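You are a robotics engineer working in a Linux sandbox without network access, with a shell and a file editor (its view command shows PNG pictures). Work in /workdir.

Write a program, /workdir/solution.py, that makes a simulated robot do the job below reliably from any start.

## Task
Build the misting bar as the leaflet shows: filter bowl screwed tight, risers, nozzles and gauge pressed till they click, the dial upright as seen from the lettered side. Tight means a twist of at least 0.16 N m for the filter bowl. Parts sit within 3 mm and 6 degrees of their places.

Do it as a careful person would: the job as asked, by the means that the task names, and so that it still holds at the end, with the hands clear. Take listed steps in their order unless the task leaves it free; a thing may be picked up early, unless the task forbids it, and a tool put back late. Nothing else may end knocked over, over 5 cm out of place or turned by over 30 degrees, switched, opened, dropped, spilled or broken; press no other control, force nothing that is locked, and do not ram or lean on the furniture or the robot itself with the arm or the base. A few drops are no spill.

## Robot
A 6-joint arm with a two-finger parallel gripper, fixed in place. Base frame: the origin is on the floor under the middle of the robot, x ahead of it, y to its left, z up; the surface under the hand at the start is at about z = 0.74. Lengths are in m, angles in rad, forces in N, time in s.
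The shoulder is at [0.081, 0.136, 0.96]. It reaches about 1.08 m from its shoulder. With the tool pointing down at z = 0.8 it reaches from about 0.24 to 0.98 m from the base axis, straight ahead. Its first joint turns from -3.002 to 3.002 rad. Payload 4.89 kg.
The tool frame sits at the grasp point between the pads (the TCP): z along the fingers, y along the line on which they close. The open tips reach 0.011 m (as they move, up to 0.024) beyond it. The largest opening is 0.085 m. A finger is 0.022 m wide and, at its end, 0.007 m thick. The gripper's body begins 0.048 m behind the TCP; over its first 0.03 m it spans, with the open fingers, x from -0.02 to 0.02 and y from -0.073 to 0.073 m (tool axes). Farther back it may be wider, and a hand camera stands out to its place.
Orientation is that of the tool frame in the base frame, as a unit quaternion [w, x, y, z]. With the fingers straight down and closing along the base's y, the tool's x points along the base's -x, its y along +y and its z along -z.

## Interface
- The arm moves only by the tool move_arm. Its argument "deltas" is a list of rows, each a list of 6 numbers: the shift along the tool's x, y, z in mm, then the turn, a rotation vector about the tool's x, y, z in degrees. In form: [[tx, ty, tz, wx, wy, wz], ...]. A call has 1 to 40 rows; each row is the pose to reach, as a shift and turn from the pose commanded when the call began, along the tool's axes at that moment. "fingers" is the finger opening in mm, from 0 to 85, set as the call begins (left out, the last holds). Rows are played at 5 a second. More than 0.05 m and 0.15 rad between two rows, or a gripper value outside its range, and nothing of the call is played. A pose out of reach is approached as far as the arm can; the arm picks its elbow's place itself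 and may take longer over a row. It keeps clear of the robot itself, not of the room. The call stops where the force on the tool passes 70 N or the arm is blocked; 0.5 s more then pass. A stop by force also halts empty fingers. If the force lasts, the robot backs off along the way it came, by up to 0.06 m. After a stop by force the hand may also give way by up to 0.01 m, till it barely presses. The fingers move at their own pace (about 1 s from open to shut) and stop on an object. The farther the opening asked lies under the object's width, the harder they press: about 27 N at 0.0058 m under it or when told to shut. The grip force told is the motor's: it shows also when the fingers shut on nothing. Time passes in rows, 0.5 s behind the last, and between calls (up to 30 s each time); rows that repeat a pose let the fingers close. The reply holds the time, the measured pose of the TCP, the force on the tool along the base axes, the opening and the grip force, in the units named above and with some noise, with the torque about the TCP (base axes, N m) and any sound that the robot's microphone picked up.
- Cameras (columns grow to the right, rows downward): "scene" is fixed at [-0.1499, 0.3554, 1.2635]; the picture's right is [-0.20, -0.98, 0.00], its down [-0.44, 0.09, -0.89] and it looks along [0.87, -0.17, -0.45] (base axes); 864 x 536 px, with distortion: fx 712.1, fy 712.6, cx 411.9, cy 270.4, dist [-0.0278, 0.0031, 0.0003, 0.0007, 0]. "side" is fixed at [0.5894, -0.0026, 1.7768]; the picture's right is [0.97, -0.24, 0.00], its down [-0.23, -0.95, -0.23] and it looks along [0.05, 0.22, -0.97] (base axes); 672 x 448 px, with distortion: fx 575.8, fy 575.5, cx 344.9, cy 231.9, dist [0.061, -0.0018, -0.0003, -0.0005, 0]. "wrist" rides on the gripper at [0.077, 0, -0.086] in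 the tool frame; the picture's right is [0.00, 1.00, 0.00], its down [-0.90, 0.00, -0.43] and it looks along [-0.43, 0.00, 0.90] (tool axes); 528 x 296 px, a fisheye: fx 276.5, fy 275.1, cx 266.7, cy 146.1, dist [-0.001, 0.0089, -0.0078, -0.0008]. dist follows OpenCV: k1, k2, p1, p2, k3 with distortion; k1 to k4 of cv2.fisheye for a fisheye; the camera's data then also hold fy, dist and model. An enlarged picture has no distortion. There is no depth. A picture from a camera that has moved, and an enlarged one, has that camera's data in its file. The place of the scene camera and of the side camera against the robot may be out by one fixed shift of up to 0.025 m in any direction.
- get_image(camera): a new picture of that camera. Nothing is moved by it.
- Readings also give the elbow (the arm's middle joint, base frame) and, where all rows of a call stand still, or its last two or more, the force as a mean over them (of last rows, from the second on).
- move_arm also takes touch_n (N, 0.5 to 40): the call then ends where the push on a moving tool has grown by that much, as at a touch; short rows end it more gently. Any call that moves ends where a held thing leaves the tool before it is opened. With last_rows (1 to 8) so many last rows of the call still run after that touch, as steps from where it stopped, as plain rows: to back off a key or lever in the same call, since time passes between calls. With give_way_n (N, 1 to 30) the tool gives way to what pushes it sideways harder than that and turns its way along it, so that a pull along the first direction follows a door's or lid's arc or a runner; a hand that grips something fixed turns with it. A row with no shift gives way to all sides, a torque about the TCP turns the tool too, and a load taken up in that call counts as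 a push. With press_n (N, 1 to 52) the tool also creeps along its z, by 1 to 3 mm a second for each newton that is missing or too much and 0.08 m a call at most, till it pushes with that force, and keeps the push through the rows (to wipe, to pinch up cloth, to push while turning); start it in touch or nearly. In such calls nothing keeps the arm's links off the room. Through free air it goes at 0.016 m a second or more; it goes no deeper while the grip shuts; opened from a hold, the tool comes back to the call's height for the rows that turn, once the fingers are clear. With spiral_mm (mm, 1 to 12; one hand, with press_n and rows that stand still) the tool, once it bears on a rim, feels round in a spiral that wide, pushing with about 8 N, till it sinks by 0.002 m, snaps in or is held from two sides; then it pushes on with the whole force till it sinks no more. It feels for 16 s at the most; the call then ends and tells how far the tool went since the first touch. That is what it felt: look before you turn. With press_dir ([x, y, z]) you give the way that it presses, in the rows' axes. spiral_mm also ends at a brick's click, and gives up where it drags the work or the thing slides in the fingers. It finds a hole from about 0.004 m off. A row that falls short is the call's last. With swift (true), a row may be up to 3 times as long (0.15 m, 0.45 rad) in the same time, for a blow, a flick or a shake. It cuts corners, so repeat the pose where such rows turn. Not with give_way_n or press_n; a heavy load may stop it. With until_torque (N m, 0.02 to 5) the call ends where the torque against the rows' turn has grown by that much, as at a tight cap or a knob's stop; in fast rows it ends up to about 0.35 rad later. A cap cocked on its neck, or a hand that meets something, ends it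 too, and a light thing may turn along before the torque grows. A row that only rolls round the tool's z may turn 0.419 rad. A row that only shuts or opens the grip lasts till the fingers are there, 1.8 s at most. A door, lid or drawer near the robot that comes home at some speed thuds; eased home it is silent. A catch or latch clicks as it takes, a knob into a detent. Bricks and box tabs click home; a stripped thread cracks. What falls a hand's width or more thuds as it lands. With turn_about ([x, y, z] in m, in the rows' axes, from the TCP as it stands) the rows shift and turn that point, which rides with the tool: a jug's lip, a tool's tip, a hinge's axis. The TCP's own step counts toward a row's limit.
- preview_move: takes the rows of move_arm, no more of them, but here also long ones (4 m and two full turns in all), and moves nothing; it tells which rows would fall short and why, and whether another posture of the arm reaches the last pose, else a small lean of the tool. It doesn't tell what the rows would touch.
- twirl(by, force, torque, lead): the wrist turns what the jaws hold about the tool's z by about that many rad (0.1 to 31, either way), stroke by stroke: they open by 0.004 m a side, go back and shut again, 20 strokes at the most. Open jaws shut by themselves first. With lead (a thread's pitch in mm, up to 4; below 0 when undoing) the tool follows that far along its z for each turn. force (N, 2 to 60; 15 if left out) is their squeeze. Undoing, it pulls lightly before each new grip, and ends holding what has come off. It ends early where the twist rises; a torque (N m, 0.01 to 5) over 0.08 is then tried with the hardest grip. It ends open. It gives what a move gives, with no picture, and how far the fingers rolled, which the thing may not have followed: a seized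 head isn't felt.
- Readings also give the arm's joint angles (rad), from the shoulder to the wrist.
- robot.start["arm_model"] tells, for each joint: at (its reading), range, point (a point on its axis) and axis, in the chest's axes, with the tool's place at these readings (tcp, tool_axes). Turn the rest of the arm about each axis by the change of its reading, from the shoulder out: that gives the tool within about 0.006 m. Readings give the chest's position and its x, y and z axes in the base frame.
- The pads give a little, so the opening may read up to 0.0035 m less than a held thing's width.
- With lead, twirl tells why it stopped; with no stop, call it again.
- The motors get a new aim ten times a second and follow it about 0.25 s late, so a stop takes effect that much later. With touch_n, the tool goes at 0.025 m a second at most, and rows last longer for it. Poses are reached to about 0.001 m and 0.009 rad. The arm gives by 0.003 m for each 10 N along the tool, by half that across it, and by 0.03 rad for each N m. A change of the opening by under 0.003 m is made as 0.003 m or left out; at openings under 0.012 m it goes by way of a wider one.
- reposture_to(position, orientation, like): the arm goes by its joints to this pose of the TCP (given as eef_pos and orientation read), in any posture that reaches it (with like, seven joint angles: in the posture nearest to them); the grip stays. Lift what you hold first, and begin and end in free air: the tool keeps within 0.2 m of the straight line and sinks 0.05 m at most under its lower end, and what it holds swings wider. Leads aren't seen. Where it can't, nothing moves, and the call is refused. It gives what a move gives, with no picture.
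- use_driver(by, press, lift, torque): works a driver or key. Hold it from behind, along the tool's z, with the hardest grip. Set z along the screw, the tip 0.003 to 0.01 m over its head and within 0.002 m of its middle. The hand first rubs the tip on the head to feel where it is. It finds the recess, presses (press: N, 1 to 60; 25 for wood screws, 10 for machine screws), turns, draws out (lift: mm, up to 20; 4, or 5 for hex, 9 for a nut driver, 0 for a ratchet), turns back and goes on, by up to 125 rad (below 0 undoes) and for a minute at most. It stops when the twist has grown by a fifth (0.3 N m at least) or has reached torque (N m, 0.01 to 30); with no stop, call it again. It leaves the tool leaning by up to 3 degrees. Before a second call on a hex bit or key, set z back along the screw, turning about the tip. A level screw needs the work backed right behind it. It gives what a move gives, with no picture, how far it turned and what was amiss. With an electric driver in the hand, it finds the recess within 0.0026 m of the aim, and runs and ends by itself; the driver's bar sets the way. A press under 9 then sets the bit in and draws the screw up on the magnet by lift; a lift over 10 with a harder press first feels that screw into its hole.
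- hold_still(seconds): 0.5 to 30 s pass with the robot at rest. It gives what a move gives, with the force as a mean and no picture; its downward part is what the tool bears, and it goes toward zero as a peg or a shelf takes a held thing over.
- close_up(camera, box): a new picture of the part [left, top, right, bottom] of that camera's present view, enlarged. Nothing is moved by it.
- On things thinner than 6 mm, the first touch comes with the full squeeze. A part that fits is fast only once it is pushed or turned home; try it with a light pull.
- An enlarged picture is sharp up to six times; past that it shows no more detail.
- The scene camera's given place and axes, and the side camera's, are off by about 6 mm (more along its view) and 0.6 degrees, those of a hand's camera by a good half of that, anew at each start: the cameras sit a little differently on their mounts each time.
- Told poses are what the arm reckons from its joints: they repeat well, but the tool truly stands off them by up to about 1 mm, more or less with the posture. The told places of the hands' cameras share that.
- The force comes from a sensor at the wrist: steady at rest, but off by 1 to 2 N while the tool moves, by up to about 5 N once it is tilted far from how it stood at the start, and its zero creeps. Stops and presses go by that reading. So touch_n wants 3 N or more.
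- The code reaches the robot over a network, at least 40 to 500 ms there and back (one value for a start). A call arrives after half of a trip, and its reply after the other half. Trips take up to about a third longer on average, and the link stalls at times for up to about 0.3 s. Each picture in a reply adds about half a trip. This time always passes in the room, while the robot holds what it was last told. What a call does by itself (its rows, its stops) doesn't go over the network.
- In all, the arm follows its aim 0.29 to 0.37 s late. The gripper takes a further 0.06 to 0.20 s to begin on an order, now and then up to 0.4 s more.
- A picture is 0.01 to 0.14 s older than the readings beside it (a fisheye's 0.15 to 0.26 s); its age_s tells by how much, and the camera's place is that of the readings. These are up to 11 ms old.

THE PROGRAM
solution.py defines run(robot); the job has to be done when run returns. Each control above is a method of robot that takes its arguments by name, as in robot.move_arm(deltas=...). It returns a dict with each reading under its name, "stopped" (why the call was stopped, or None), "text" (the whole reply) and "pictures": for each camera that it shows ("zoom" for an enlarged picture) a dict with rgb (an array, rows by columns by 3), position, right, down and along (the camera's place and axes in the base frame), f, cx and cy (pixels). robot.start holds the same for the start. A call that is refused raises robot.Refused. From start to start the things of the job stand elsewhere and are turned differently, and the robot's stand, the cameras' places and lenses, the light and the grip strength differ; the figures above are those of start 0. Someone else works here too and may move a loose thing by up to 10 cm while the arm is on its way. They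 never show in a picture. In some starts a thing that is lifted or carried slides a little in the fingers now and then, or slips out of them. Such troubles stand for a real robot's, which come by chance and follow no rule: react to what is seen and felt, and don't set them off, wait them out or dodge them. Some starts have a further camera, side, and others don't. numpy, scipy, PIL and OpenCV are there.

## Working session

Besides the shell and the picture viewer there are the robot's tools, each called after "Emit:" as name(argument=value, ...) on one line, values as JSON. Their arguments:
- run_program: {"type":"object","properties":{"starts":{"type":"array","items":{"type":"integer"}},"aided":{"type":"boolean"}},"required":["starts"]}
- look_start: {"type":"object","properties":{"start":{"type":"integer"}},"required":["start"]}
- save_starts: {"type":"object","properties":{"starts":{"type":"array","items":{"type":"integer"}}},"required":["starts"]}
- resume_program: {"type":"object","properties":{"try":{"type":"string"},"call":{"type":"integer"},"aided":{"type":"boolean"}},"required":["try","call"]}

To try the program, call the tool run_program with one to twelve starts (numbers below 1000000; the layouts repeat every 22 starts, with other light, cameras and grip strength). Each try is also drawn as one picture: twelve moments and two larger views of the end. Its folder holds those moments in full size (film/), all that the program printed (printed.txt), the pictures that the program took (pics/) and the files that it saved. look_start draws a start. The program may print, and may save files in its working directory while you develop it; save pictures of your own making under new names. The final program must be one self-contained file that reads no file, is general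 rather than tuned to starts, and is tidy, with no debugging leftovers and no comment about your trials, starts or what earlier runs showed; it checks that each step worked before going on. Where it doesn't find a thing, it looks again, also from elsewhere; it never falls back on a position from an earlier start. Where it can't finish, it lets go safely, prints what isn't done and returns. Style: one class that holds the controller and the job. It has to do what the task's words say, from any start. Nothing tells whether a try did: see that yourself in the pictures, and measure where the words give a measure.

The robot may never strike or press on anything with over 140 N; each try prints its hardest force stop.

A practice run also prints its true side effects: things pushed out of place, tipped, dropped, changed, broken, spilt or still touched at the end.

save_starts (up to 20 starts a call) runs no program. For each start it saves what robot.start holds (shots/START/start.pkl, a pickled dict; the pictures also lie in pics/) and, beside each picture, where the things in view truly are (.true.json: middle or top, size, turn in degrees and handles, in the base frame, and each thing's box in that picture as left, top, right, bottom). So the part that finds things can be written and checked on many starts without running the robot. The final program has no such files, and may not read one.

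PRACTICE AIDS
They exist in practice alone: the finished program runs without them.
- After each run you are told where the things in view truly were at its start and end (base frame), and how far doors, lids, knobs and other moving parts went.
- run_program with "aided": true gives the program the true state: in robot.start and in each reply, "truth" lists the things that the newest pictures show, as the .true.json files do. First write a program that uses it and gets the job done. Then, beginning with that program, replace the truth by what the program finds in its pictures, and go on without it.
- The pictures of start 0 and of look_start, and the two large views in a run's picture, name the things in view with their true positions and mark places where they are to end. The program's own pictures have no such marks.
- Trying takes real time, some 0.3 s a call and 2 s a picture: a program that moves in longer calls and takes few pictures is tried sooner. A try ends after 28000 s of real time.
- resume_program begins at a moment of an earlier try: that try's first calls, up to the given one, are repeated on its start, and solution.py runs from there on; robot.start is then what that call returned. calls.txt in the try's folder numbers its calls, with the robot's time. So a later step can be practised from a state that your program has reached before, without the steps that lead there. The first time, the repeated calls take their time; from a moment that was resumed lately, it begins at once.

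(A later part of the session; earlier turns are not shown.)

```bash
cd /workdir; ls; cat core.py
```

```text
__pycache__
base.py
common.py
core.py
data.py
dev.py
kin.py
mont.py
pics
runs
shots
show.sh
solution.py
start0
t_cal.py
t_col.py
t_col2.py
vis0.py
"""Builds the misting bar of the leaflet with one arm and its hand camera."""
from types import SimpleNamespace as Record

import cv2
import numpy as np
from scipy import ndimage
from scipy.optimize import least_squares
from scipy.spatial.transform import Rotation

MM = 0.001
UP = np.array([0.0, 0.0, 1.0])
TABLE_Z = 0.74

# The arm and the hand.
SHOULDER = np.array([0.06, 0.0, 0.96])
UPPER_ARM, FOREARM, WRIST_1, WRIST_2, HAND = 0.425, 0.392, 0.134, 0.100, 0.2421
JOINT_LOW = np.array([-2.0, -0.35, 0.30, -1.0, 0.35, -2.9])
JOINT_HIGH = np.array([2.3, 1.70, 2.50, 4.0, 2.60, 2.9])
LENS = np.array([0.077, 0.0, -0.086])
LENS_AXES = np.array([[0.0, 1.0, 0.0], [-0.9026, 0.0, -0.4304], [-0.4304, 0.0, 0.9026]])
OPEN = 0.085

# Colour classes of pixels, as bits.
WOOD, LIGHT, GREY, DARK, DIM, RED, GREEN, BLUE, YELLOW, ORANGE = (1 << bit for bit in range(10))
NEUTRAL = LIGHT | GREY | DARK
COLOURS = {"blue": BLUE, "red": RED, "green": GREEN, "yellow": YELLOW}


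def shape(profile, keys=(), grips=()):
    """A solid of revolution: rows of height, radius (mm) and the colours of the band that ends there."""
    h, r, paint = np.array(profile, float).T
    return Record(h=h * MM, r=r * MM, paint=paint.astype(int), length=h.max() * MM, radius=r.max() * MM,
                  keys=keys, grips=np.array(grips) * MM)


def riser(length, colour):
    return shape([(0, 0, 0), (0, 2.7, colour), (2, 4, colour), (14, 4, colour), (14, 7, colour), (length, 7, colour),
                  (length, 0, colour | DARK)], [(colour, length / 2 + 5)], [(length - 18, 14, length)])


def nozzle(colour):
    return shape([(0, 0, 0), (0, 10.9, colour | DARK), (22, 10.9, colour), (27, 4, colour), (27, 3, colour),
                  (31, 3, YELLOW | DIM), (31, 0, YELLOW | DIM)], [(colour, 13)], [(12, 0, 22)])


SHAPES = {
    "cartridge": shape([(0, 0, 0), (0, 12, NEUTRAL), (5, 12, ORANGE), (20.5, 12, GREY | DIM), (25.5, 12, ORANGE),
                        (41, 12, GREY | DIM), (46, 12, ORANGE), (46, 0, NEUTRAL)], [(ORANGE, 23)], [(33, 0, 46)]),
    "bowl": shape([(0, 0, 0), (0, 22.3, NEUTRAL), (17, 22.3, DARK), (17, 20.5, DARK), (61, 20.5, LIGHT | GREY),
                   (66, 16, LIGHT | GREY), (66, 0, LIGHT | GREY)], [(NEUTRAL, 32), (DARK, 9)], [(42, 17, 61)]),
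    "gauge": shape([(0, 0, 0), (0, 4, YELLOW | DIM), (20, 4, YELLOW | DIM), (20, 20, DARK), (41, 20, DARK),
                    (42, 18.5, NEUTRAL), (42, 0, LIGHT)], [(NEUTRAL, 31), (LIGHT, 42)], [(32, 20, 42)]),
    "strainer": shape([(0, 0, 0), (0, 3, NEUTRAL | DIM), (15, 3, NEUTRAL | DIM), (15, 6, LIGHT | GREY),
                       (24, 6, LIGHT | GREY), (24, 0, LIGHT)], [(LIGHT, 21)], [(19.5, 15, 24), (9, 2, 15)]),
    "blue riser": riser(99, BLUE), "red riser": riser(69, RED),
    "green riser": riser(114, GREEN), "yellow riser": riser(84, YELLOW),
    **{name + " nozzle": nozzle(colour) for name, colour in COLOURS.items()},
    "port": shape([(0, 0, 0), (0, 9, 0), (16, 9, YELLOW), (16, 0, YELLOW)]),
    "spigot": shape([(0, 0, 0), (0, 16.3, 0), (10, 16.3, DARK), (10, 5, DARK), (21, 5, DARK), (24, 3, DARK),
                     (24, 0, DARK)]),
}

# The manifold in its own frame: x runs to the spigot, the lettered side faces -y.
PORTS = np.array([-150.4, -96.3, -42.3, 11.9, 69.5]) * MM
SPIGOT, BAR_TOP = 134.7 * MM, 36 * MM
BODY = np.array([[(-182.5, -45, 0), (167.5, 45, 8)], [(-176.5, -21, 0), (161.5, 21, 36)],
                 [(160, -6, 17), (182.5, 6, 29)]]) * MM


def unit(v):
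    return v / np.linalg.norm(v, axis=-1, keepdims=True)


def dot(a, b):
    return np.sum(a * b, axis=-1)


def turn(rotation_vector):
    return Rotation.from_rotvec(rotation_vector).as_matrix()


def heading(angle):
    return np.stack([np.cos(angle), np.sin(angle), np.zeros_like(angle)], -1)


def across(axis):
    """Two unit vectors at right angles to the axis and to each other."""
    first = unit(np.cross(axis, UP if abs(axis[2]) < 0.9 else [1.0, 0.0, 0.0]))
    return first, np.cross(axis, first)


class Assembler:
    def __init__(self, robot):
        self.robot = robot
        self.lens = robot.start["pictures"]["wrist"]
        self.mount = np.zeros(6)
        self.origin, self.axes = np.array([0.0, 0.0, TABLE_Z]), np.eye(3)
        self.wall = np.inf
        self.held = None
        self.boxes = []
        self.note(robot.start)

    # ---- kinematics ----

    @staticmethod
    def links(q):
        """Joint positions and the tool pose for rows of joint angles."""
        out, left = heading(q[:, 0]), heading(q[:, 0] + np.pi / 2)

        def lean(angle):
            return np.sin(angle)[:, None] * out + np.cos(angle)[:, None] * UP

        pitch = q[:, 1] + q[:, 2] - q[:, 3]
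        elbow = SHOULDER + UPPER_ARM * lean(q[:, 1])
        wrist0 = elbow + FOREARM * lean(q[:, 1] + q[:, 2])
        wrist1 = wrist0 + WRIST_1 * left
        ahead = lean(pitch + np.pi / 2)
        wrist2 = wrist1 + WRIST_2 * ahead
        z = np.cos(q[:, 4:5]) * left + np.sin(q[:, 4:5]) * lean(pitch + np.pi)
        x = -np.cos(q[:, 5:]) * ahead - np.sin(q[:, 5:]) * np.cross(z, ahead)
        return Record(left=left, ahead=ahead, elbow=elbow, wrist0=wrist0, wrist1=wrist1, wrist2=wrist2,
                      p=wrist2 + HAND * z, R=np.stack([x, np.cross(z, x), z], -1))

    @staticmethod
    def joints(p, R):
        """Joint angles for rows of tool poses; NaN where the arm cannot reach."""
        x, z = R[:, :, 0], R[:, :, 2]
        wrist = p - HAND * z - SHOULDER
        with np.errstate(invalid="ignore"):
            pan = np.arctan2(wrist[:, 1], wrist[:, 0]) - np.arcsin(WRIST_1 / np.hypot(wrist[:, 0], wrist[:, 1]))
            pan = (pan + np.pi) % (2 * np.pi) - np.pi
            out, left = heading(pan), heading(pan + np.pi / 2)
            pitch = np.arctan2(-dot(z, out), -z[:, 2])
            ahead = np.cos(pitch)[:, None] * out - np.sin(pitch)[:, None] * UP
            wrist = wrist - WRIST_2 * ahead
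            far, high = dot(wrist, out), wrist[:, 2]
            bend = np.arccos((far ** 2 + high ** 2 - UPPER_ARM ** 2 - FOREARM ** 2) / (2 * UPPER_ARM * FOREARM))
            lift = np.arctan2(far, high) - np.arctan2(FOREARM * np.sin(bend), UPPER_ARM + FOREARM * np.cos(bend))
            roll = np.arctan2(-dot(x, np.cross(z, ahead)), -dot(x, ahead))
            return np.stack([pan, lift, bend, lift + bend - pitch, np.arccos(dot(z, left)), roll], -1)

    @staticmethod
    def tip(width):
        """How far the fingertips reach beyond the TCP at this opening."""
        return 0.024 - 0.057 * (1 - np.cos(np.arcsin(width / 0.114 - 0.103)))

    # ---- collisions ----

    def hand_spheres(self, width):
        """The hand as rows of x, y, z and radius in the tool frame."""
        finger = [(x, y, 0, 0) for x in (-11, 11) for y in (0, 7.5)]
        finger += [(x, 4, z, 4) for x in (-7, 0, 7) for z in (-4, -12, -20, -29)]
        finger += [(x, y, z, r) for x in (-6, 6) for y, z, r in ((9, -11, 5), (9, -20, 6), (9, -30, 6), (11, -42, 9),
                                                                 (21, -52, 10))]
        finger = np.array(finger) * MM + [0, width / 2, self.tip(width), 0]
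        knuckle = np.array([0, 0.054, -0.078, 0.018])
        side = np.vstack([finger, knuckle, (knuckle + finger[-1] * [0, 1, 1, 1.6]) / 2])
        body = np.array([(0, 0, -75, 30), (0, 0, -105, 43), (0, 0, -135, 43), (83, 0, -99, 26), (55, 0, -115, 18),
                         (-50, 0, -110, 27)]) * MM
        return np.vstack([side, side * [1, -1, 1, 1], body])

    def room(self, points):
        """Distance from points to the nearest thing that is known to be in the way."""
        local = (points - self.origin) @ self.axes
        return np.minimum(local[..., 2] - 0.28, self.wall - local[..., 0])

    def clearance(self, q, width):
        """Least gap between the robot and its surroundings for rows of joint angles."""
        gap = np.full(len(q), -1.0)
        valid = np.all(np.isfinite(q), axis=1)
        arm = self.links(q[valid])
        hand = self.hand_spheres(width)
        centres = [arm.elbow, arm.elbow + 0.14 * arm.left, (arm.elbow + arm.wrist0) / 2,
                   arm.wrist0 - 0.02 * arm.left, arm.wrist0 + 0.06 * arm.left, arm.wrist1 - 0.015 * arm.ahead,
                   arm.wrist2 - 0.015 * arm.R[:, :, 2], arm.wrist2 + 0.06 * arm.R[:, :, 2]]
        radii = np.r_[hand[:, 3], 0.085, 0.085, 0.06, 0.07, 0.06, 0.07, 0.07, 0.05]
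        points = np.concatenate([arm.p[:, None] + hand[:, :3] @ arm.R.transpose(0, 2, 1), np.stack(centres, 1)], 1)
        gap[valid] = (self.room(points) - radii).min(axis=1)
        return gap

    def postures(self, p, R):
        """Like joints, but also NaN outside the joint ranges that keep the arm off its own body."""
        q = self.joints(p, R)
        q[~np.all((q > JOINT_LOW) & (q < JOINT_HIGH), axis=1)] = np.nan
        return q

    # ---- moving ----

    def note(self, reply):
        self.reply = reply
        self.p = np.array(reply["eef_pos"], float)
        self.R = Rotation.from_quat(np.roll(reply["orientation"], -1)).as_matrix()
        self.q = np.delete(reply["joint angles"], 2)
        self.width = float(np.clip(reply["gripper_width"], 0, OPEN))
        return reply

    def play(self, p, R, **options):
        """Sends rows of tool poses to the arm; True if they were played to their end."""
        for first in range(0, len(p), 40):
            shifts = (p[first:first + 40] - self.p) @ self.R / MM
            turns = Rotation.from_matrix(self.R.T @ R[first:first + 40]).as_rotvec(degrees=True)
            reply = self.note(self.robot.move_arm(deltas=np.hstack([shifts, turns]).tolist(), **options))
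            if reply["stopped"] or any(key.startswith("out of reach") for key in reply):
                return False
        return True

    @staticmethod
    def line(p0, R0, p1, R1, step):
        """Poses along a straight line, without the first."""
        swing = Rotation.from_matrix(R1 @ R0.T).as_rotvec()
        count = int(max(np.linalg.norm(p1 - p0) / step, np.linalg.norm(swing) / 0.1)) + 1
        share = np.arange(1, count + 1)[:, None] / count
        return p0 + share * (p1 - p0), turn(share * swing) @ R0

    def follow(self, path, **options):
        """Plays a finely sampled joint path in as few rows as the arm accepts, and lets the arm settle."""
        arm = self.links(path)
        rows, p, R = [], self.p, self.R
        for k in range(1, len(path)):
            if np.linalg.norm(arm.p[k] - p) > 0.044 or np.trace(R.T @ arm.R[k]) < 1 + 2 * np.cos(0.135):
                rows.append(k - 1)
                p, R = arm.p[k - 1], arm.R[k - 1]
        rows += [len(path) - 1] * 3
        return self.play(arm.p[rows], arm.R[rows], **options)

    @staticmethod
    def between(stops):
        """A joint path through the given postures."""
        legs = [np.linspace(a, b, int(np.abs(b - a) @ [1, 1, 1, 0.5, 0.5, 0.5] / 0.012) + 2)
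                for a, b in zip(stops, stops[1:])]
        return np.vstack(legs)

    def raised(self, q, rise):
        """Postures that lift the tool from q, drawing it in where the arm would not reach."""
        arm = self.links(q[None])
        share = np.linspace(0, 1, 5)[1:, None]
        for pull in (0.0, 0.4, 1.0, -0.4):
            way = UP + pull * unit((SHOULDER - arm.p[0]) * [1, 1, 0])
            stops = self.postures(arm.p + share * rise * way, np.repeat(arm.R, len(share), 0))
            if np.all(np.isfinite(stops)):
                return list(stops)
        return []

    def travel(self, goal, width):
        """Takes the arm to a posture along a path that keeps clear of everything known."""
        start = self.joints(self.p[None], self.R[None])[0]
        best, best_path = -np.inf, None
        for height, tucked in ((0, 0), (0.12, 0), (0.2, 0), (0.28, 0), (0.38, 0), (0.28, 1), (0.38, 1)):
            up, down = [self.raised(q, max(TABLE_Z + height - self.links(q[None]).p[0, 2], 0)) for q in (start, goal)]
            middle = [np.array([q[0], -0.1, 1.8, 1.9, np.pi / 2, q[5]]) for q in (start, goal)] if tucked else []
            path = self.between([start] + up + middle + down[::-1] + [goal])
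            gaps = self.clearance(path[::2], max(width, self.width))
            p = self.links(path[::2]).p
            wanted = np.minimum(gaps[0] + 0.2 * np.linalg.norm(p - p[0], axis=1),
                                gaps[-1] + 0.2 * np.linalg.norm(p - p[-1], axis=1))
            spare = np.min(gaps - np.minimum(wanted, 0.03))
            if spare > best:
                best, best_path = spare, path
            if spare > -0.002:
                break
        fingers = {} if self.held else {"fingers": width / MM}
        return best > -0.015 and self.follow(best_path, **fingers)

    # ---- pictures ----

    def develop(self, shot, wood=None):
        """Turns a camera's reply into a picture with colour classes, which are taken relative to the table top."""
        logs = np.log(cv2.GaussianBlur(shot["rgb"].astype(np.float32), (0, 0), 0.7) + 12)
        tint, light = logs[..., :2] - logs[..., 1:], logs.mean(axis=2)
        if wood is None:
            warm = tint[tint.sum(axis=2) > 0.3]
            counts, first, second = np.histogram2d(*warm.T, bins=[np.arange(-0.1, 0.7, 0.01)] * 2)
            peak = np.unravel_index(ndimage.gaussian_filter(counts, 1.5).argmax(), counts.shape)
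            wood = np.array([first[peak[0]], second[peak[1]]]) + 0.005
        u, v = np.moveaxis(tint - wood.astype(np.float32), 2, 0)
        woody = (np.abs(u - 0.02) < 0.08) & (np.abs(v - 0.03) < 0.13)
        light = light - np.percentile(light[woody] if woody.mean() > 0.03 else light, 60)
        pale = (np.abs(u + 0.13) < 0.13) & (np.abs(v + 0.25) < 0.15)
        classes = sum(bit * test.astype(np.uint16) for bit, test in (
            (WOOD, woody & (light > -0.8)), (DIM, (np.abs(u) < 0.17) & (np.abs(v) < 0.25) & (light < -0.3)),
            (LIGHT, pale & (light > -0.15)), (GREY, pale & (light > -0.9) & (light < 0.1)),
            (DARK, (np.abs(u + 0.08) < 0.2) & (np.abs(v + 0.12) < 0.25) & (light < -0.7)),
            (RED, (u > 0.2) & (v < 0.5 * u - 0.08)), (GREEN, (u < -0.18) & (v > -0.1)),
            (BLUE, (v < -0.38) & (u + v < -0.56)), (YELLOW, (v > 0.28) & (u > -0.18) & (u < 0.4 * v + 0.03)),
            (ORANGE, (u > 0.15) & (v > 0.5 * u - 0.17) & (v < 2.2 * u))))
        left, _, right = np.linalg.svd([shot["right"], shot["down"], shot["along"]])
        return Record(position=np.array(shot["position"]), axes=left @ right, f=shot["f"], wood=wood,
                      centre=np.array([shot["cx"], shot["cy"]]), classes=classes.astype(np.uint16),
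                      tones=np.dstack([0.6 * light, u, v]), near=np.full(u.shape, np.inf, np.float32), blurred={})

    def mask_hand(self, picture):
        """Notes how far from the lens the hand is in each pixel that it covers."""
        spheres = self.hand_spheres(self.width)
        spheres = spheres[spheres[:, 2] > -0.07]
        seen = (spheres[:, :3] - LENS) @ LENS_AXES.T
        for k in np.argsort(-seen[:, 2]):
            pixel = seen[k, :2] / seen[k, 2] * picture.f + picture.centre
            size = (spheres[k, 3] + 0.001) * picture.f * np.linalg.norm(seen[k]) / seen[k, 2] ** 2
            cv2.circle(picture.near, tuple(pixel.astype(int).tolist()), int(size), float(seen[k, 2]), -1)

    def camera(self, picture, mount=None):
        """Where the lens was and how it was turned, corrected for the way it sits on its mount."""
        mount = self.mount if mount is None else mount
        return picture.position + mount[:3] @ picture.axes, turn(mount[3:]) @ picture.axes

    def project(self, picture, points, mount=None):
        eye, axes = self.camera(picture, mount)
        seen = (points - eye) @ axes.T
        depth = np.maximum(seen[..., 2], 0.001)
        return seen[..., :2] / depth[..., None] * picture.f + picture.centre, depth

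    def rays(self, picture, pixels):
        eye, axes = self.camera(picture)
        flat = (pixels - picture.centre) / picture.f
        return eye, unit(np.column_stack([flat, np.ones(len(flat))]) @ axes)

    def lookup(self, picture, points, layer):
        """A layer's values where the points appear, and whether they are in view and not behind the hand."""
        pixels, depth = self.project(picture, points)
        size = np.array(layer.shape[1::-1]) - 1
        column, row = np.moveaxis(np.clip(np.rint(pixels), 0, size).astype(int), -1, 0)
        inside = np.all((pixels >= 0) & (pixels <= size), axis=-1)
        return layer[row, column], inside & (depth < picture.near[row, column] + 0.002)

    @staticmethod
    def blobs(picture, paint):
        """Middles and areas, in pixels, of the patches of the given colours."""
        mask = ((picture.classes & paint > 0) & np.isinf(picture.near)).astype(np.uint8)
        if paint == ORANGE:
            mask = cv2.morphologyEx(mask, cv2.MORPH_CLOSE, np.ones((int(picture.f / 25),) * 2))
        _, _, stats, middles = cv2.connectedComponentsWithStats(cv2.morphologyEx(mask, cv2.MORPH_OPEN, np.ones((3, 3))))
        return middles[1:], stats[1:, cv2.CC_STAT_AREA]

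    # ---- fitting shapes to pictures ----

    @staticmethod
    def depth_in(part, points):
        """How far points lie inside the part, across its axis; negative outside."""
        offset = points - part.foot
        height = offset @ part.axis
        wall = np.interp(height, part.shape.h + np.arange(len(part.shape.h)) * 1e-9, part.shape.r, -1, -1)
        return wall - np.linalg.norm(offset - height[..., None] * part.axis, axis=-1)

    @staticmethod
    def samples(part, eye):
        """Rows of a point, a contour direction and a colour: the part's rims, its outlines from the eye, its skin."""
        h, r, paint = part.shape.h, part.shape.r, part.shape.paint
        rise = (eye - part.foot) @ part.axis
        toward = eye - part.foot - rise * part.axis
        far = np.linalg.norm(toward) + 1e-9
        toward, aside = toward / far, np.cross(part.axis, toward / far)
        rows = []

        def add(height, radius, angle, sweep=0.0, climb=0.0, flare=0.0, colour=0):
            height, radius, angle = (v.reshape(-1, 1) for v in np.broadcast_arrays(height, radius, angle))
            out = np.cos(angle) * toward + np.sin(angle) * aside
            run = sweep * (np.cos(angle) * aside - np.sin(angle) * toward) + climb * part.axis + flare * out
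            rows.append(np.hstack([part.foot + height * part.axis + radius * out, run, colour + 0 * angle]))

        for k in range(len(h) - 1):
            band, flare = h[k + 1] - h[k], r[k + 1] - r[k]
            if r[k] > 0:
                add(h[k], r[k], np.linspace(0, 2 * np.pi, int(np.clip(r[k] / MM * 4, 12, 48)), endpoint=False), 1.0)
            cosine = (r[k] + flare / max(band, 1e-9) * (rise - h[k])) / far
            if band > 2.5 * MM and abs(cosine) < 1:
                share = np.linspace(0, 1, int(min(band / MM / 1.5, 24)) + 2)[1:-1, None]
                add(h[k] + share * band, r[k] + share * flare, np.arccos(cosine) * np.array([-1, 1]), 0, band, flare)
            if paint[k + 1] and np.hypot(band, flare) > 2.5 * MM:
                share = np.linspace(0, 1, int(np.hypot(band, flare) / MM / 8) + 3)[1:-1, None]
                spread = np.linspace(-1, 1, 5) * (0.8 if band > abs(flare) else 2.5)
                add(h[k] + share * band, r[k] + share * flare, spread, colour=paint[k + 1])
        return np.vstack(rows)

    def sketch(self, parts, picture):
        """What the picture should show of the parts: contour points with their normals, and coloured skin points."""
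        eye, visible = self.camera(picture)[0], []
        for part in parts:
            rows = self.samples(part, eye)
            rows = rows[self.lookup(picture, rows[:, :3], picture.near)[1]]
            sight = rows[:, None, :3] + unit(eye - rows[:, None, :3]) * np.geomspace(0.5 * MM, 0.1, 20)[:, None]
            seen = np.all(self.depth_in(part, sight) < 0.1 * MM, axis=1)
            seen[seen] = np.all(self.solids(sight[seen, 5:], parts) > -0.7 * MM, axis=1)
            visible.append(rows[seen])
        rows = np.vstack(visible)
        rim, skin = rows[rows[:, 6] == 0], rows[rows[:, 6] > 0]
        if len(rim) < 12:
            return None
        pixels, depth = self.project(picture, rim[:, :3])
        along = unit(self.project(picture, rim[:, :3] + MM * unit(rim[:, 3:6]))[0] - pixels + 1e-9)
        return Record(points=rim[:, :3], pixels=pixels, along=along, normal=along[:, ::-1] * [1, -1],
                      scale=np.mean(depth) / picture.f, skin=self.project(picture, skin[:, :3])[0],
                      paint=skin[:, 6].astype(np.uint16))

    @staticmethod
    def read(layer, pixels, how=cv2.INTER_LINEAR):
        return cv2.remap(layer, pixels.astype(np.float32), None, how, borderMode=cv2.BORDER_REPLICATE)

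    def align(self, picture, sketch, slack):
        """The shift, in pixels and within the slack, at which the sketch suits the picture best, and how well."""
        step = max(int(round(0.8 * MM / sketch.scale)), 1)
        if step not in picture.blurred:
            picture.blurred[step] = cv2.GaussianBlur(picture.tones, (0, 0), 0.5 * step)
        count = int(slack / sketch.scale / step)
        shifts = step * np.mgrid[-count:count + 1, -count:count + 1].reshape(2, -1).T
        spots, stride = sketch.pixels[::2, None] + shifts, step * sketch.normal[::2, None]
        contrast = self.read(picture.blurred[step], spots + stride) - self.read(picture.blurred[step], spots - stride)
        edges = np.tanh(np.linalg.norm(contrast, axis=2) / 0.15).mean(axis=0)
        colours = 0.5
        if len(sketch.skin):
            classes = self.read(picture.classes, sketch.skin[:, None] + shifts, cv2.INTER_NEAREST)
            colours = np.mean(classes & sketch.paint[:, None] > 0, axis=0)
        score = edges * (0.2 + 0.8 * colours)
        return shifts[np.argmax(score)], score.max()

    def edges(self, picture, sketch, shift, reach):
        """For each contour point, the pixel of the nearest strong edge and that edge's weight."""
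        window = max(reach / sketch.scale, 1.5)
        steps = np.arange(-int(2 * window) - 6, int(2 * window) + 7) / 2
        spots = (sketch.pixels + shift)[:, None] + steps[:, None] * sketch.normal[:, None]
        strip = sum(self.read(picture.tones, spots + aside * sketch.along[:, None]) for aside in (-1.5, 0, 1.5)) / 3
        slope = np.linalg.norm(ndimage.gaussian_filter1d(strip, 1.6, axis=1, order=1), axis=2)
        before, here, after, steps = slope[:, :-2], slope[:, 1:-1], slope[:, 2:], steps[1:-1]
        peaks = (here >= np.maximum(before, after)) & (np.abs(steps) <= window)
        merit = peaks * np.sqrt(here) * np.exp(-0.5 * (steps / window) ** 2)
        best = np.arange(len(merit)), np.argmax(merit, axis=1)
        fine = (after[best] - before[best]) / np.maximum(4 * here[best] - 2 * before[best] - 2 * after[best], 1e-6)
        offset = steps[best[1]] + np.clip(fine, -0.5, 0.5) / 2
        weight = np.clip(here[best] * max(0.4 * MM / sketch.scale, 1) / 0.012 - 0.3, 0, 1) * peaks[best]
        return sketch.pixels + shift + offset[:, None] * sketch.normal, weight

    def fit(self, parts, pictures, spread, slack, frame=np.eye(3), mount_spread=()):
        """Moves the parts as one until their contours lie on the pictures' edges; returns how well they then suit.

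        spread holds the expected error of three shifts and three turns along the frame's axes. With mount_spread, the
        camera's mount is adjusted too.
        """
        pivot = np.mean([part.foot + part.axis * part.shape.length / 2 for part in parts], axis=0)
        scale = np.r_[spread, mount_spread]
        total = np.zeros(len(scale))

        def moved(points, change):
            return pivot + frame @ change[:3] + (points - pivot) @ turn(frame @ change[3:6]).T

        for free, reach in ((slack, 2 * MM), (slack / 3, 1.5 * MM), (0, 1.2 * MM), (0, 0.8 * MM), (0, 0.6 * MM)):
            misses, slopes, weights = [], [], []
            for picture in pictures:
                sketch = self.sketch(parts, picture)
                if sketch is None:
                    continue
                found, weight = self.edges(picture, sketch, self.align(picture, sketch, free)[0] if free else 0, reach)
                noise = np.hypot(0.15 * MM / sketch.scale, 0.3)
                trials = np.array([dot(self.project(picture, moved(sketch.points, change), self.mount + np.resize(
                    change[6:], 6))[0] - found, sketch.normal) / noise
                    for change in np.vstack([0 * scale, 1e-5 * np.eye(len(scale))])])
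                misses.append(trials[0])
                slopes.append((trials[1:] - trials[0]).T / 1e-5 * scale)
                weights.append(weight * min(25 / len(weight), 1))
            if not misses:
                return 0.0
            miss, slope, weight = map(np.concatenate, (misses, slopes, weights))
            step = np.zeros(len(scale))
            for limit in (40, 15, 8, 5, 3.5, 3) if free else (4, 3, 2.5, 2.5):
                trust = weight / (1 + ((miss + slope @ step) / limit) ** 2) ** 2
                step = -np.linalg.solve(slope.T * trust @ slope + np.eye(len(scale)), slope.T @ (trust * miss) + total)
            total, step = total + step, step * scale
            for part in parts:
                part.foot, part.axis = moved(part.foot, step), turn(frame @ step[3:6]) @ part.axis
            pivot = pivot + frame @ step[:3]
            self.mount = self.mount + np.resize(step[6:], 6)
        return self.suits(parts, pictures, 0)

    def suits(self, parts, pictures, slack):
        """How well the parts, as they are placed, suit the pictures that show them: from 0 to 1."""
        sketches = [(picture, self.sketch(parts, picture)) for picture in pictures]
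        scores = [(self.align(picture, sketch, slack)[1], len(sketch.points)) for picture, sketch in sketches if sketch]
        return sum(score * count for score, count in scores) / (sum(count for _, count in scores) + 10)

    def solids(self, points, skip=()):
        """Distance from points to the table, the manifold, the racks and the parts."""
        gap = points[..., 2] - self.origin[2]
        for box in self.boxes:
            out = np.abs((points - box.middle) @ box.axes) - box.half
            gap = np.minimum(gap, np.linalg.norm(np.maximum(out, 0), axis=-1) + np.minimum(out.max(axis=-1), 0))
        return gap

    def photo(self, target, radius):
        """An enlarged picture from the hand camera that shows a ball about the target."""
        seen = LENS_AXES @ ((target - self.p) @ self.R - LENS)
        aside = np.hypot(seen[0], seen[1]) + 1e-9
        centre = seen[:2] / aside * np.arctan2(aside, seen[2]) * self.lens["f"] + [self.lens["cx"], self.lens["cy"]]
        size = np.array(self.lens["rgb"].shape[1::-1])
        half = max(np.arctan2(radius, np.linalg.norm(seen)) * self.lens["f"], 40)
        centre = np.clip(centre, 10, size - 10)
        box = np.r_[np.maximum(centre - half, 0), np.minimum(centre + half, size)]
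        return self.robot.close_up(camera="wrist", box=[int(v) for v in box])["pictures"]["zoom"]

    def viewpoint(self, target, distance, direction, roll=None):
        """Moves the camera to look at the target from as near the given direction as it can."""
        grid = np.meshgrid(np.radians([0, 15, 30, 45]), np.radians(np.arange(0, 360, 30)),
                           np.radians(np.arange(0, 360, 30)), [1.0, 1.2])
        tilt, azimuth, yaw, stretch = (g.ravel() for g in grid)
        R = turn(tilt[:, None] * heading(azimuth)) @ turn(yaw[:, None] * UP) @ np.diag([-1.0, 1.0, -1.0])
        sight = R @ unit(np.array([-0.3, 0.0, 1.0]))
        q = self.postures(target - distance * stretch[:, None] * sight - R @ LENS, R)
        cost = np.arccos(np.clip(-sight @ unit(direction), -1, 1)) + (stretch - 1) + 0.03 * np.abs(q - self.q).sum(1)
        if roll is not None:
            cost += 0.3 * np.abs(q[:, 5] - roll)
        cost[self.clearance(q, OPEN) < 0.02] = np.inf
        return any(np.isfinite(cost[k]) and self.travel(q[k], OPEN) for k in np.argsort(cost)[:3])
```

```bash
cd /workdir; cat dev.py; cat data.py; cat t_cal.py; cat solution.py; cat common.py
```

```text
from core import *
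import data, json, time, copy
from mont import mont
def mk(start=None):
    import pickle
    start=start or pickle.load(open('/workdir/shots/3/start.pkl','rb'))
    return Assembler(Record(start=start))
def part(name,foot,axis=UP,fixed=False): return Record(name=name,shape=SHAPES[name],foot=np.array(foot,float),axis=np.array(axis,float),fixed=fixed)
def pic(A,c,wood=None):
    P=A.develop(c,wood); P.rgb=c['rgb']
    if 'w' in c: A.width=c['w']; A.mask_hand(P)
    return P
def loadpng(path):
    c=json.load(open(path[:-4]+'.json')); c['rgb']=cv2.imread(path)[...,::-1].copy(); return c
def overlay(A,P,parts,scale=1,crop=None):
    im=cv2.resize((255*(P.rgb[...,::-1]/255.)**0.8).astype(np.uint8),None,fx=scale,fy=scale,interpolation=cv2.INTER_CUBIC)
    im[cv2.resize(np.isfinite(P.near).astype(np.uint8),im.shape[1::-1])>0,0]=140
    for p in parts:
        k=A.sketch([p],P)
        for u in (k.pixels if k else []): cv2.circle(im,tuple(np.rint(((u+0.5)*scale-0.5)*16).astype(int).tolist()),18,(255,0,255),-1,cv2.LINE_AA,4)
    if crop:
        p=parts[0]; u=(A.project(P,p.foot+p.axis*p.shape.length/2)[0]*scale)
        im=cv2.getRectSubPix(im,(crop,crop),(float(u[0]),float(u[1])))
    return im
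def truth_part(t):
    n=t['name'].replace('mist ','').replace('nozzle strainer','strainer').replace('filter ','').replace('pressure ','')
    if n not in SHAPES: return None
    y,ti=np.radians([t['yaw'],t['tilt']]); a=np.sin(ti)*heading(y)+np.cos(ti)*UP
    return part(n,np.array(t['centre'])-a*SHAPES[n].length/2,a)
def manifold(A):
    W=lambda *v: A.origin+A.axes@np.array(v)
    return [part('port',W(x,0,BAR_TOP),fixed=True) for x in PORTS]+[part('spigot',W(SPIGOT,0,BAR_TOP),fixed=True)]

def residuals(A,p,pics,reach=0.0012):
    """signed outward offsets (mm) of edges, per contour: list of (h,r,kind,mean dh, mean dr)"""
    out={}
    for P in pics:
        k=A.sketch([p],P)
        if not k: continue
        found,w=A.edges(P,k,0,reach); o=k.points-p.foot; h=o@p.axis; rad=o-h[:,None]*p.axis; r=np.linalg.norm(rad,axis=1)
        e=dot(found-k.pixels,k.normal)*k.scale
        jh=dot(A.project(P,k.points+1e-4*p.axis)[0]-k.pixels,k.normal)*k.scale/1e-4; jr=dot(A.project(P,k.points+1e-4*unit(rad))[0]-k.pixels,k.normal)*k.scale/1e-4
        for i in range(len(h)):
            if w[i]<0.5: continue
            d=np.hypot(p.shape.h-h[i],p.shape.r-r[i]); key=('rim',int(d.argmin())) if d.min()<1e-5 else ('side',int(np.searchsorted(p.shape.h,h[i])))
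            out.setdefault(key,[]).append((jh[i],jr[i],e[i]*1e3))
    return out
def report(shape,outs):
    keys=sorted({k for o in outs for k in o})
    for k in keys:
        v=np.array([x for o in outs for x in o.get(k,[])]); w=np.ones(len(v))
        for _ in range(8):
            x=np.linalg.solve(v[:,:2].T*w@v[:,:2]+0.3*np.eye(2),v[:,:2].T@(w*v[:,2])); w=1/(1+((v[:,2]-v[:,:2]@x)/0.25)**2)
        print('  ',k,round(shape.h[k[1]]*1e3,1),round(shape.r[k[1]]*1e3,1),'n',len(v),'dh,dr',np.round(x,2),'w',round(w.mean(),2))
import pickle,glob,numpy as np,cv2
def surveys(): return sorted(glob.glob('/workdir/runs/01[89]_*/survey.pkl'))
def load(f): return pickle.load(open(f,'rb'))
def pj(c,P):
    q=(np.asarray(P)-c['position'])@np.array([c['right'],c['down'],c['along']]).T
    return q[...,:2]/q[...,2:]*c['f']+[c['cx'],c['cy']]
from dev import *
ims=[];E=[];RP=[];RS=[]
for f in data.surveys():
    d=data.load(f); A=mk(d['start']); A.origin,A.axes=d['origin'],d['axes']
    P=[pic(A,c) for c in d['pics'] if c['tag']=='survey']; wood=np.mean([p.wood for p in P],0)
    C=[pic(A,c,wood) for c in d['pics'] if c['tag']=='cal']
    M=manifold(A); t=time.time()
    s=A.fit(M,P+C,[.02,.02,.001,.0003,.0003,.05],0.014,mount_spread=[.003]*3+[.006]*3)
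    o=M[2].foot; dx=unit(M[5].foot-M[0].foot)
    print(f[-22:-11],round(s,2),'mount',np.round(A.mount*1e3,1),'dorig',np.round((o-manifold(A)[2].foot)@A.axes*1e3,1),'yaw',round(np.degrees(dx@A.axes[:,1]),2),round(time.time()-t,1))
    e=[]
    for m in M:
        f0=m.foot.copy(); A.fit([m],P+C,[.005,.005,.005,1e-4,1e-4,1e-4],0.002); e.append((m.foot-f0)@A.axes*1e3)
    E.append(e); RP+=[residuals(A,m,C) for m in M[:5]]; RS.append(residuals(A,M[5],C))
    if len(ims)<6: ims.append(overlay(A,C[len(ims)%5],M,1.2))
print(np.hstack([np.round(np.mean(E,0),2),np.round(np.std(E,0),2)]))
report(SHAPES['port'],RP); report(SHAPES['spigot'],RS)
mont(ims,3,'pics/m.png')
import sys; sys.path.insert(0,'/workdir')
from core import *
import pickle, time
from common import frame
def run(robot):
    A=Assembler(robot); T=robot.start['truth']
    seen={(t['name'],tuple(t['centre'])):t for t in T}
    o,a,R=frame(list(seen.values())); A.origin=np.r_[o,0.74]; A.axes=turn(a*UP); A.wall=0.36
    W=lambda *v: A.origin+A.axes@np.array(v)
    A.play(*A.line(A.p,A.R,np.r_[A.p[:2],max(A.p[2],1.08)],A.R,0.04))
    out=[]
    def shot(tag,P,r):
        c=A.photo(P,r); c.update(tag=tag,p=A.p,R=A.R,q=A.q,w=A.width); out.append(c)
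    t0=time.time()
    plan=[((0,0),(0,-0.3)),((0.22,0.05),(0.1,0.1)),((0.22,-0.05),(-0.6,0.1)),((0.2,0),(-0.1,-0.7)),((0,-0.1),(0,0.4)),((0,0.05),(-0.1,0.0)),
          ((-0.1,-0.05),(0.6,-0.1)),((-0.3,0),(0.1,-0.7)),((-0.3,0.1),(0,0)),((-0.3,-0.1),(0,0.4)),((-0.25,-0.05),(-0.6,0))]
    for k,(t,d) in enumerate(plan):
        ok=A.viewpoint(W(*t,0),0.46,A.axes@np.r_[d,1],roll=[0,1.5,1.5,0,-1.5,-1.5,0,1.5,1.5,0,0][k])
        if not ok: print(k,ok,np.round(A.q,1),np.round((A.p+A.R@LENS-A.origin)@A.axes,2),A.reply['clock'],A.reply['stopped'])
        if k==0: shot('wide',W(*t,0),3)
        shot('survey',W(*t,0),0.30)
        if k in (1,3,4,6,7): shot('cal',W(*[(0.09,0),(-0.1,0)][t[0]<0],0.04),0.09)
    for t in robot.get_image(camera='side').get('truth',[]): seen[(t['name'],tuple(t['centre']))]=t
    pickle.dump(dict(pics=out,truth=list(seen.values()),origin=A.origin,axes=A.axes,start=robot.start),open('survey.pkl','wb'))
    print('real',time.time()-t0)
import pickle, json, numpy as np, cv2
def things(s):
    T={}
    for c in ['scene','side','wrist']:
        try: L=json.load(open(f'/workdir/shots/{s}/pics/000_{c}.true.json'))['things']
        except FileNotFoundError: continue
        for t in L: T[(t['name'],tuple(t['centre']))]=t
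    return list(T.values())
def frame(T):
    rs=[t for t in T if 'riser' in t['name']]
    a=np.radians(np.round(rs[0]['yaw']/45)*45);R=np.array([[np.cos(a),-np.sin(a)],[np.sin(a),np.cos(a)]])
    c=np.mean([t['centre'][:2] for t in rs],0)
    return c-R@np.array([-0.2,-0.1305]),a,R
```

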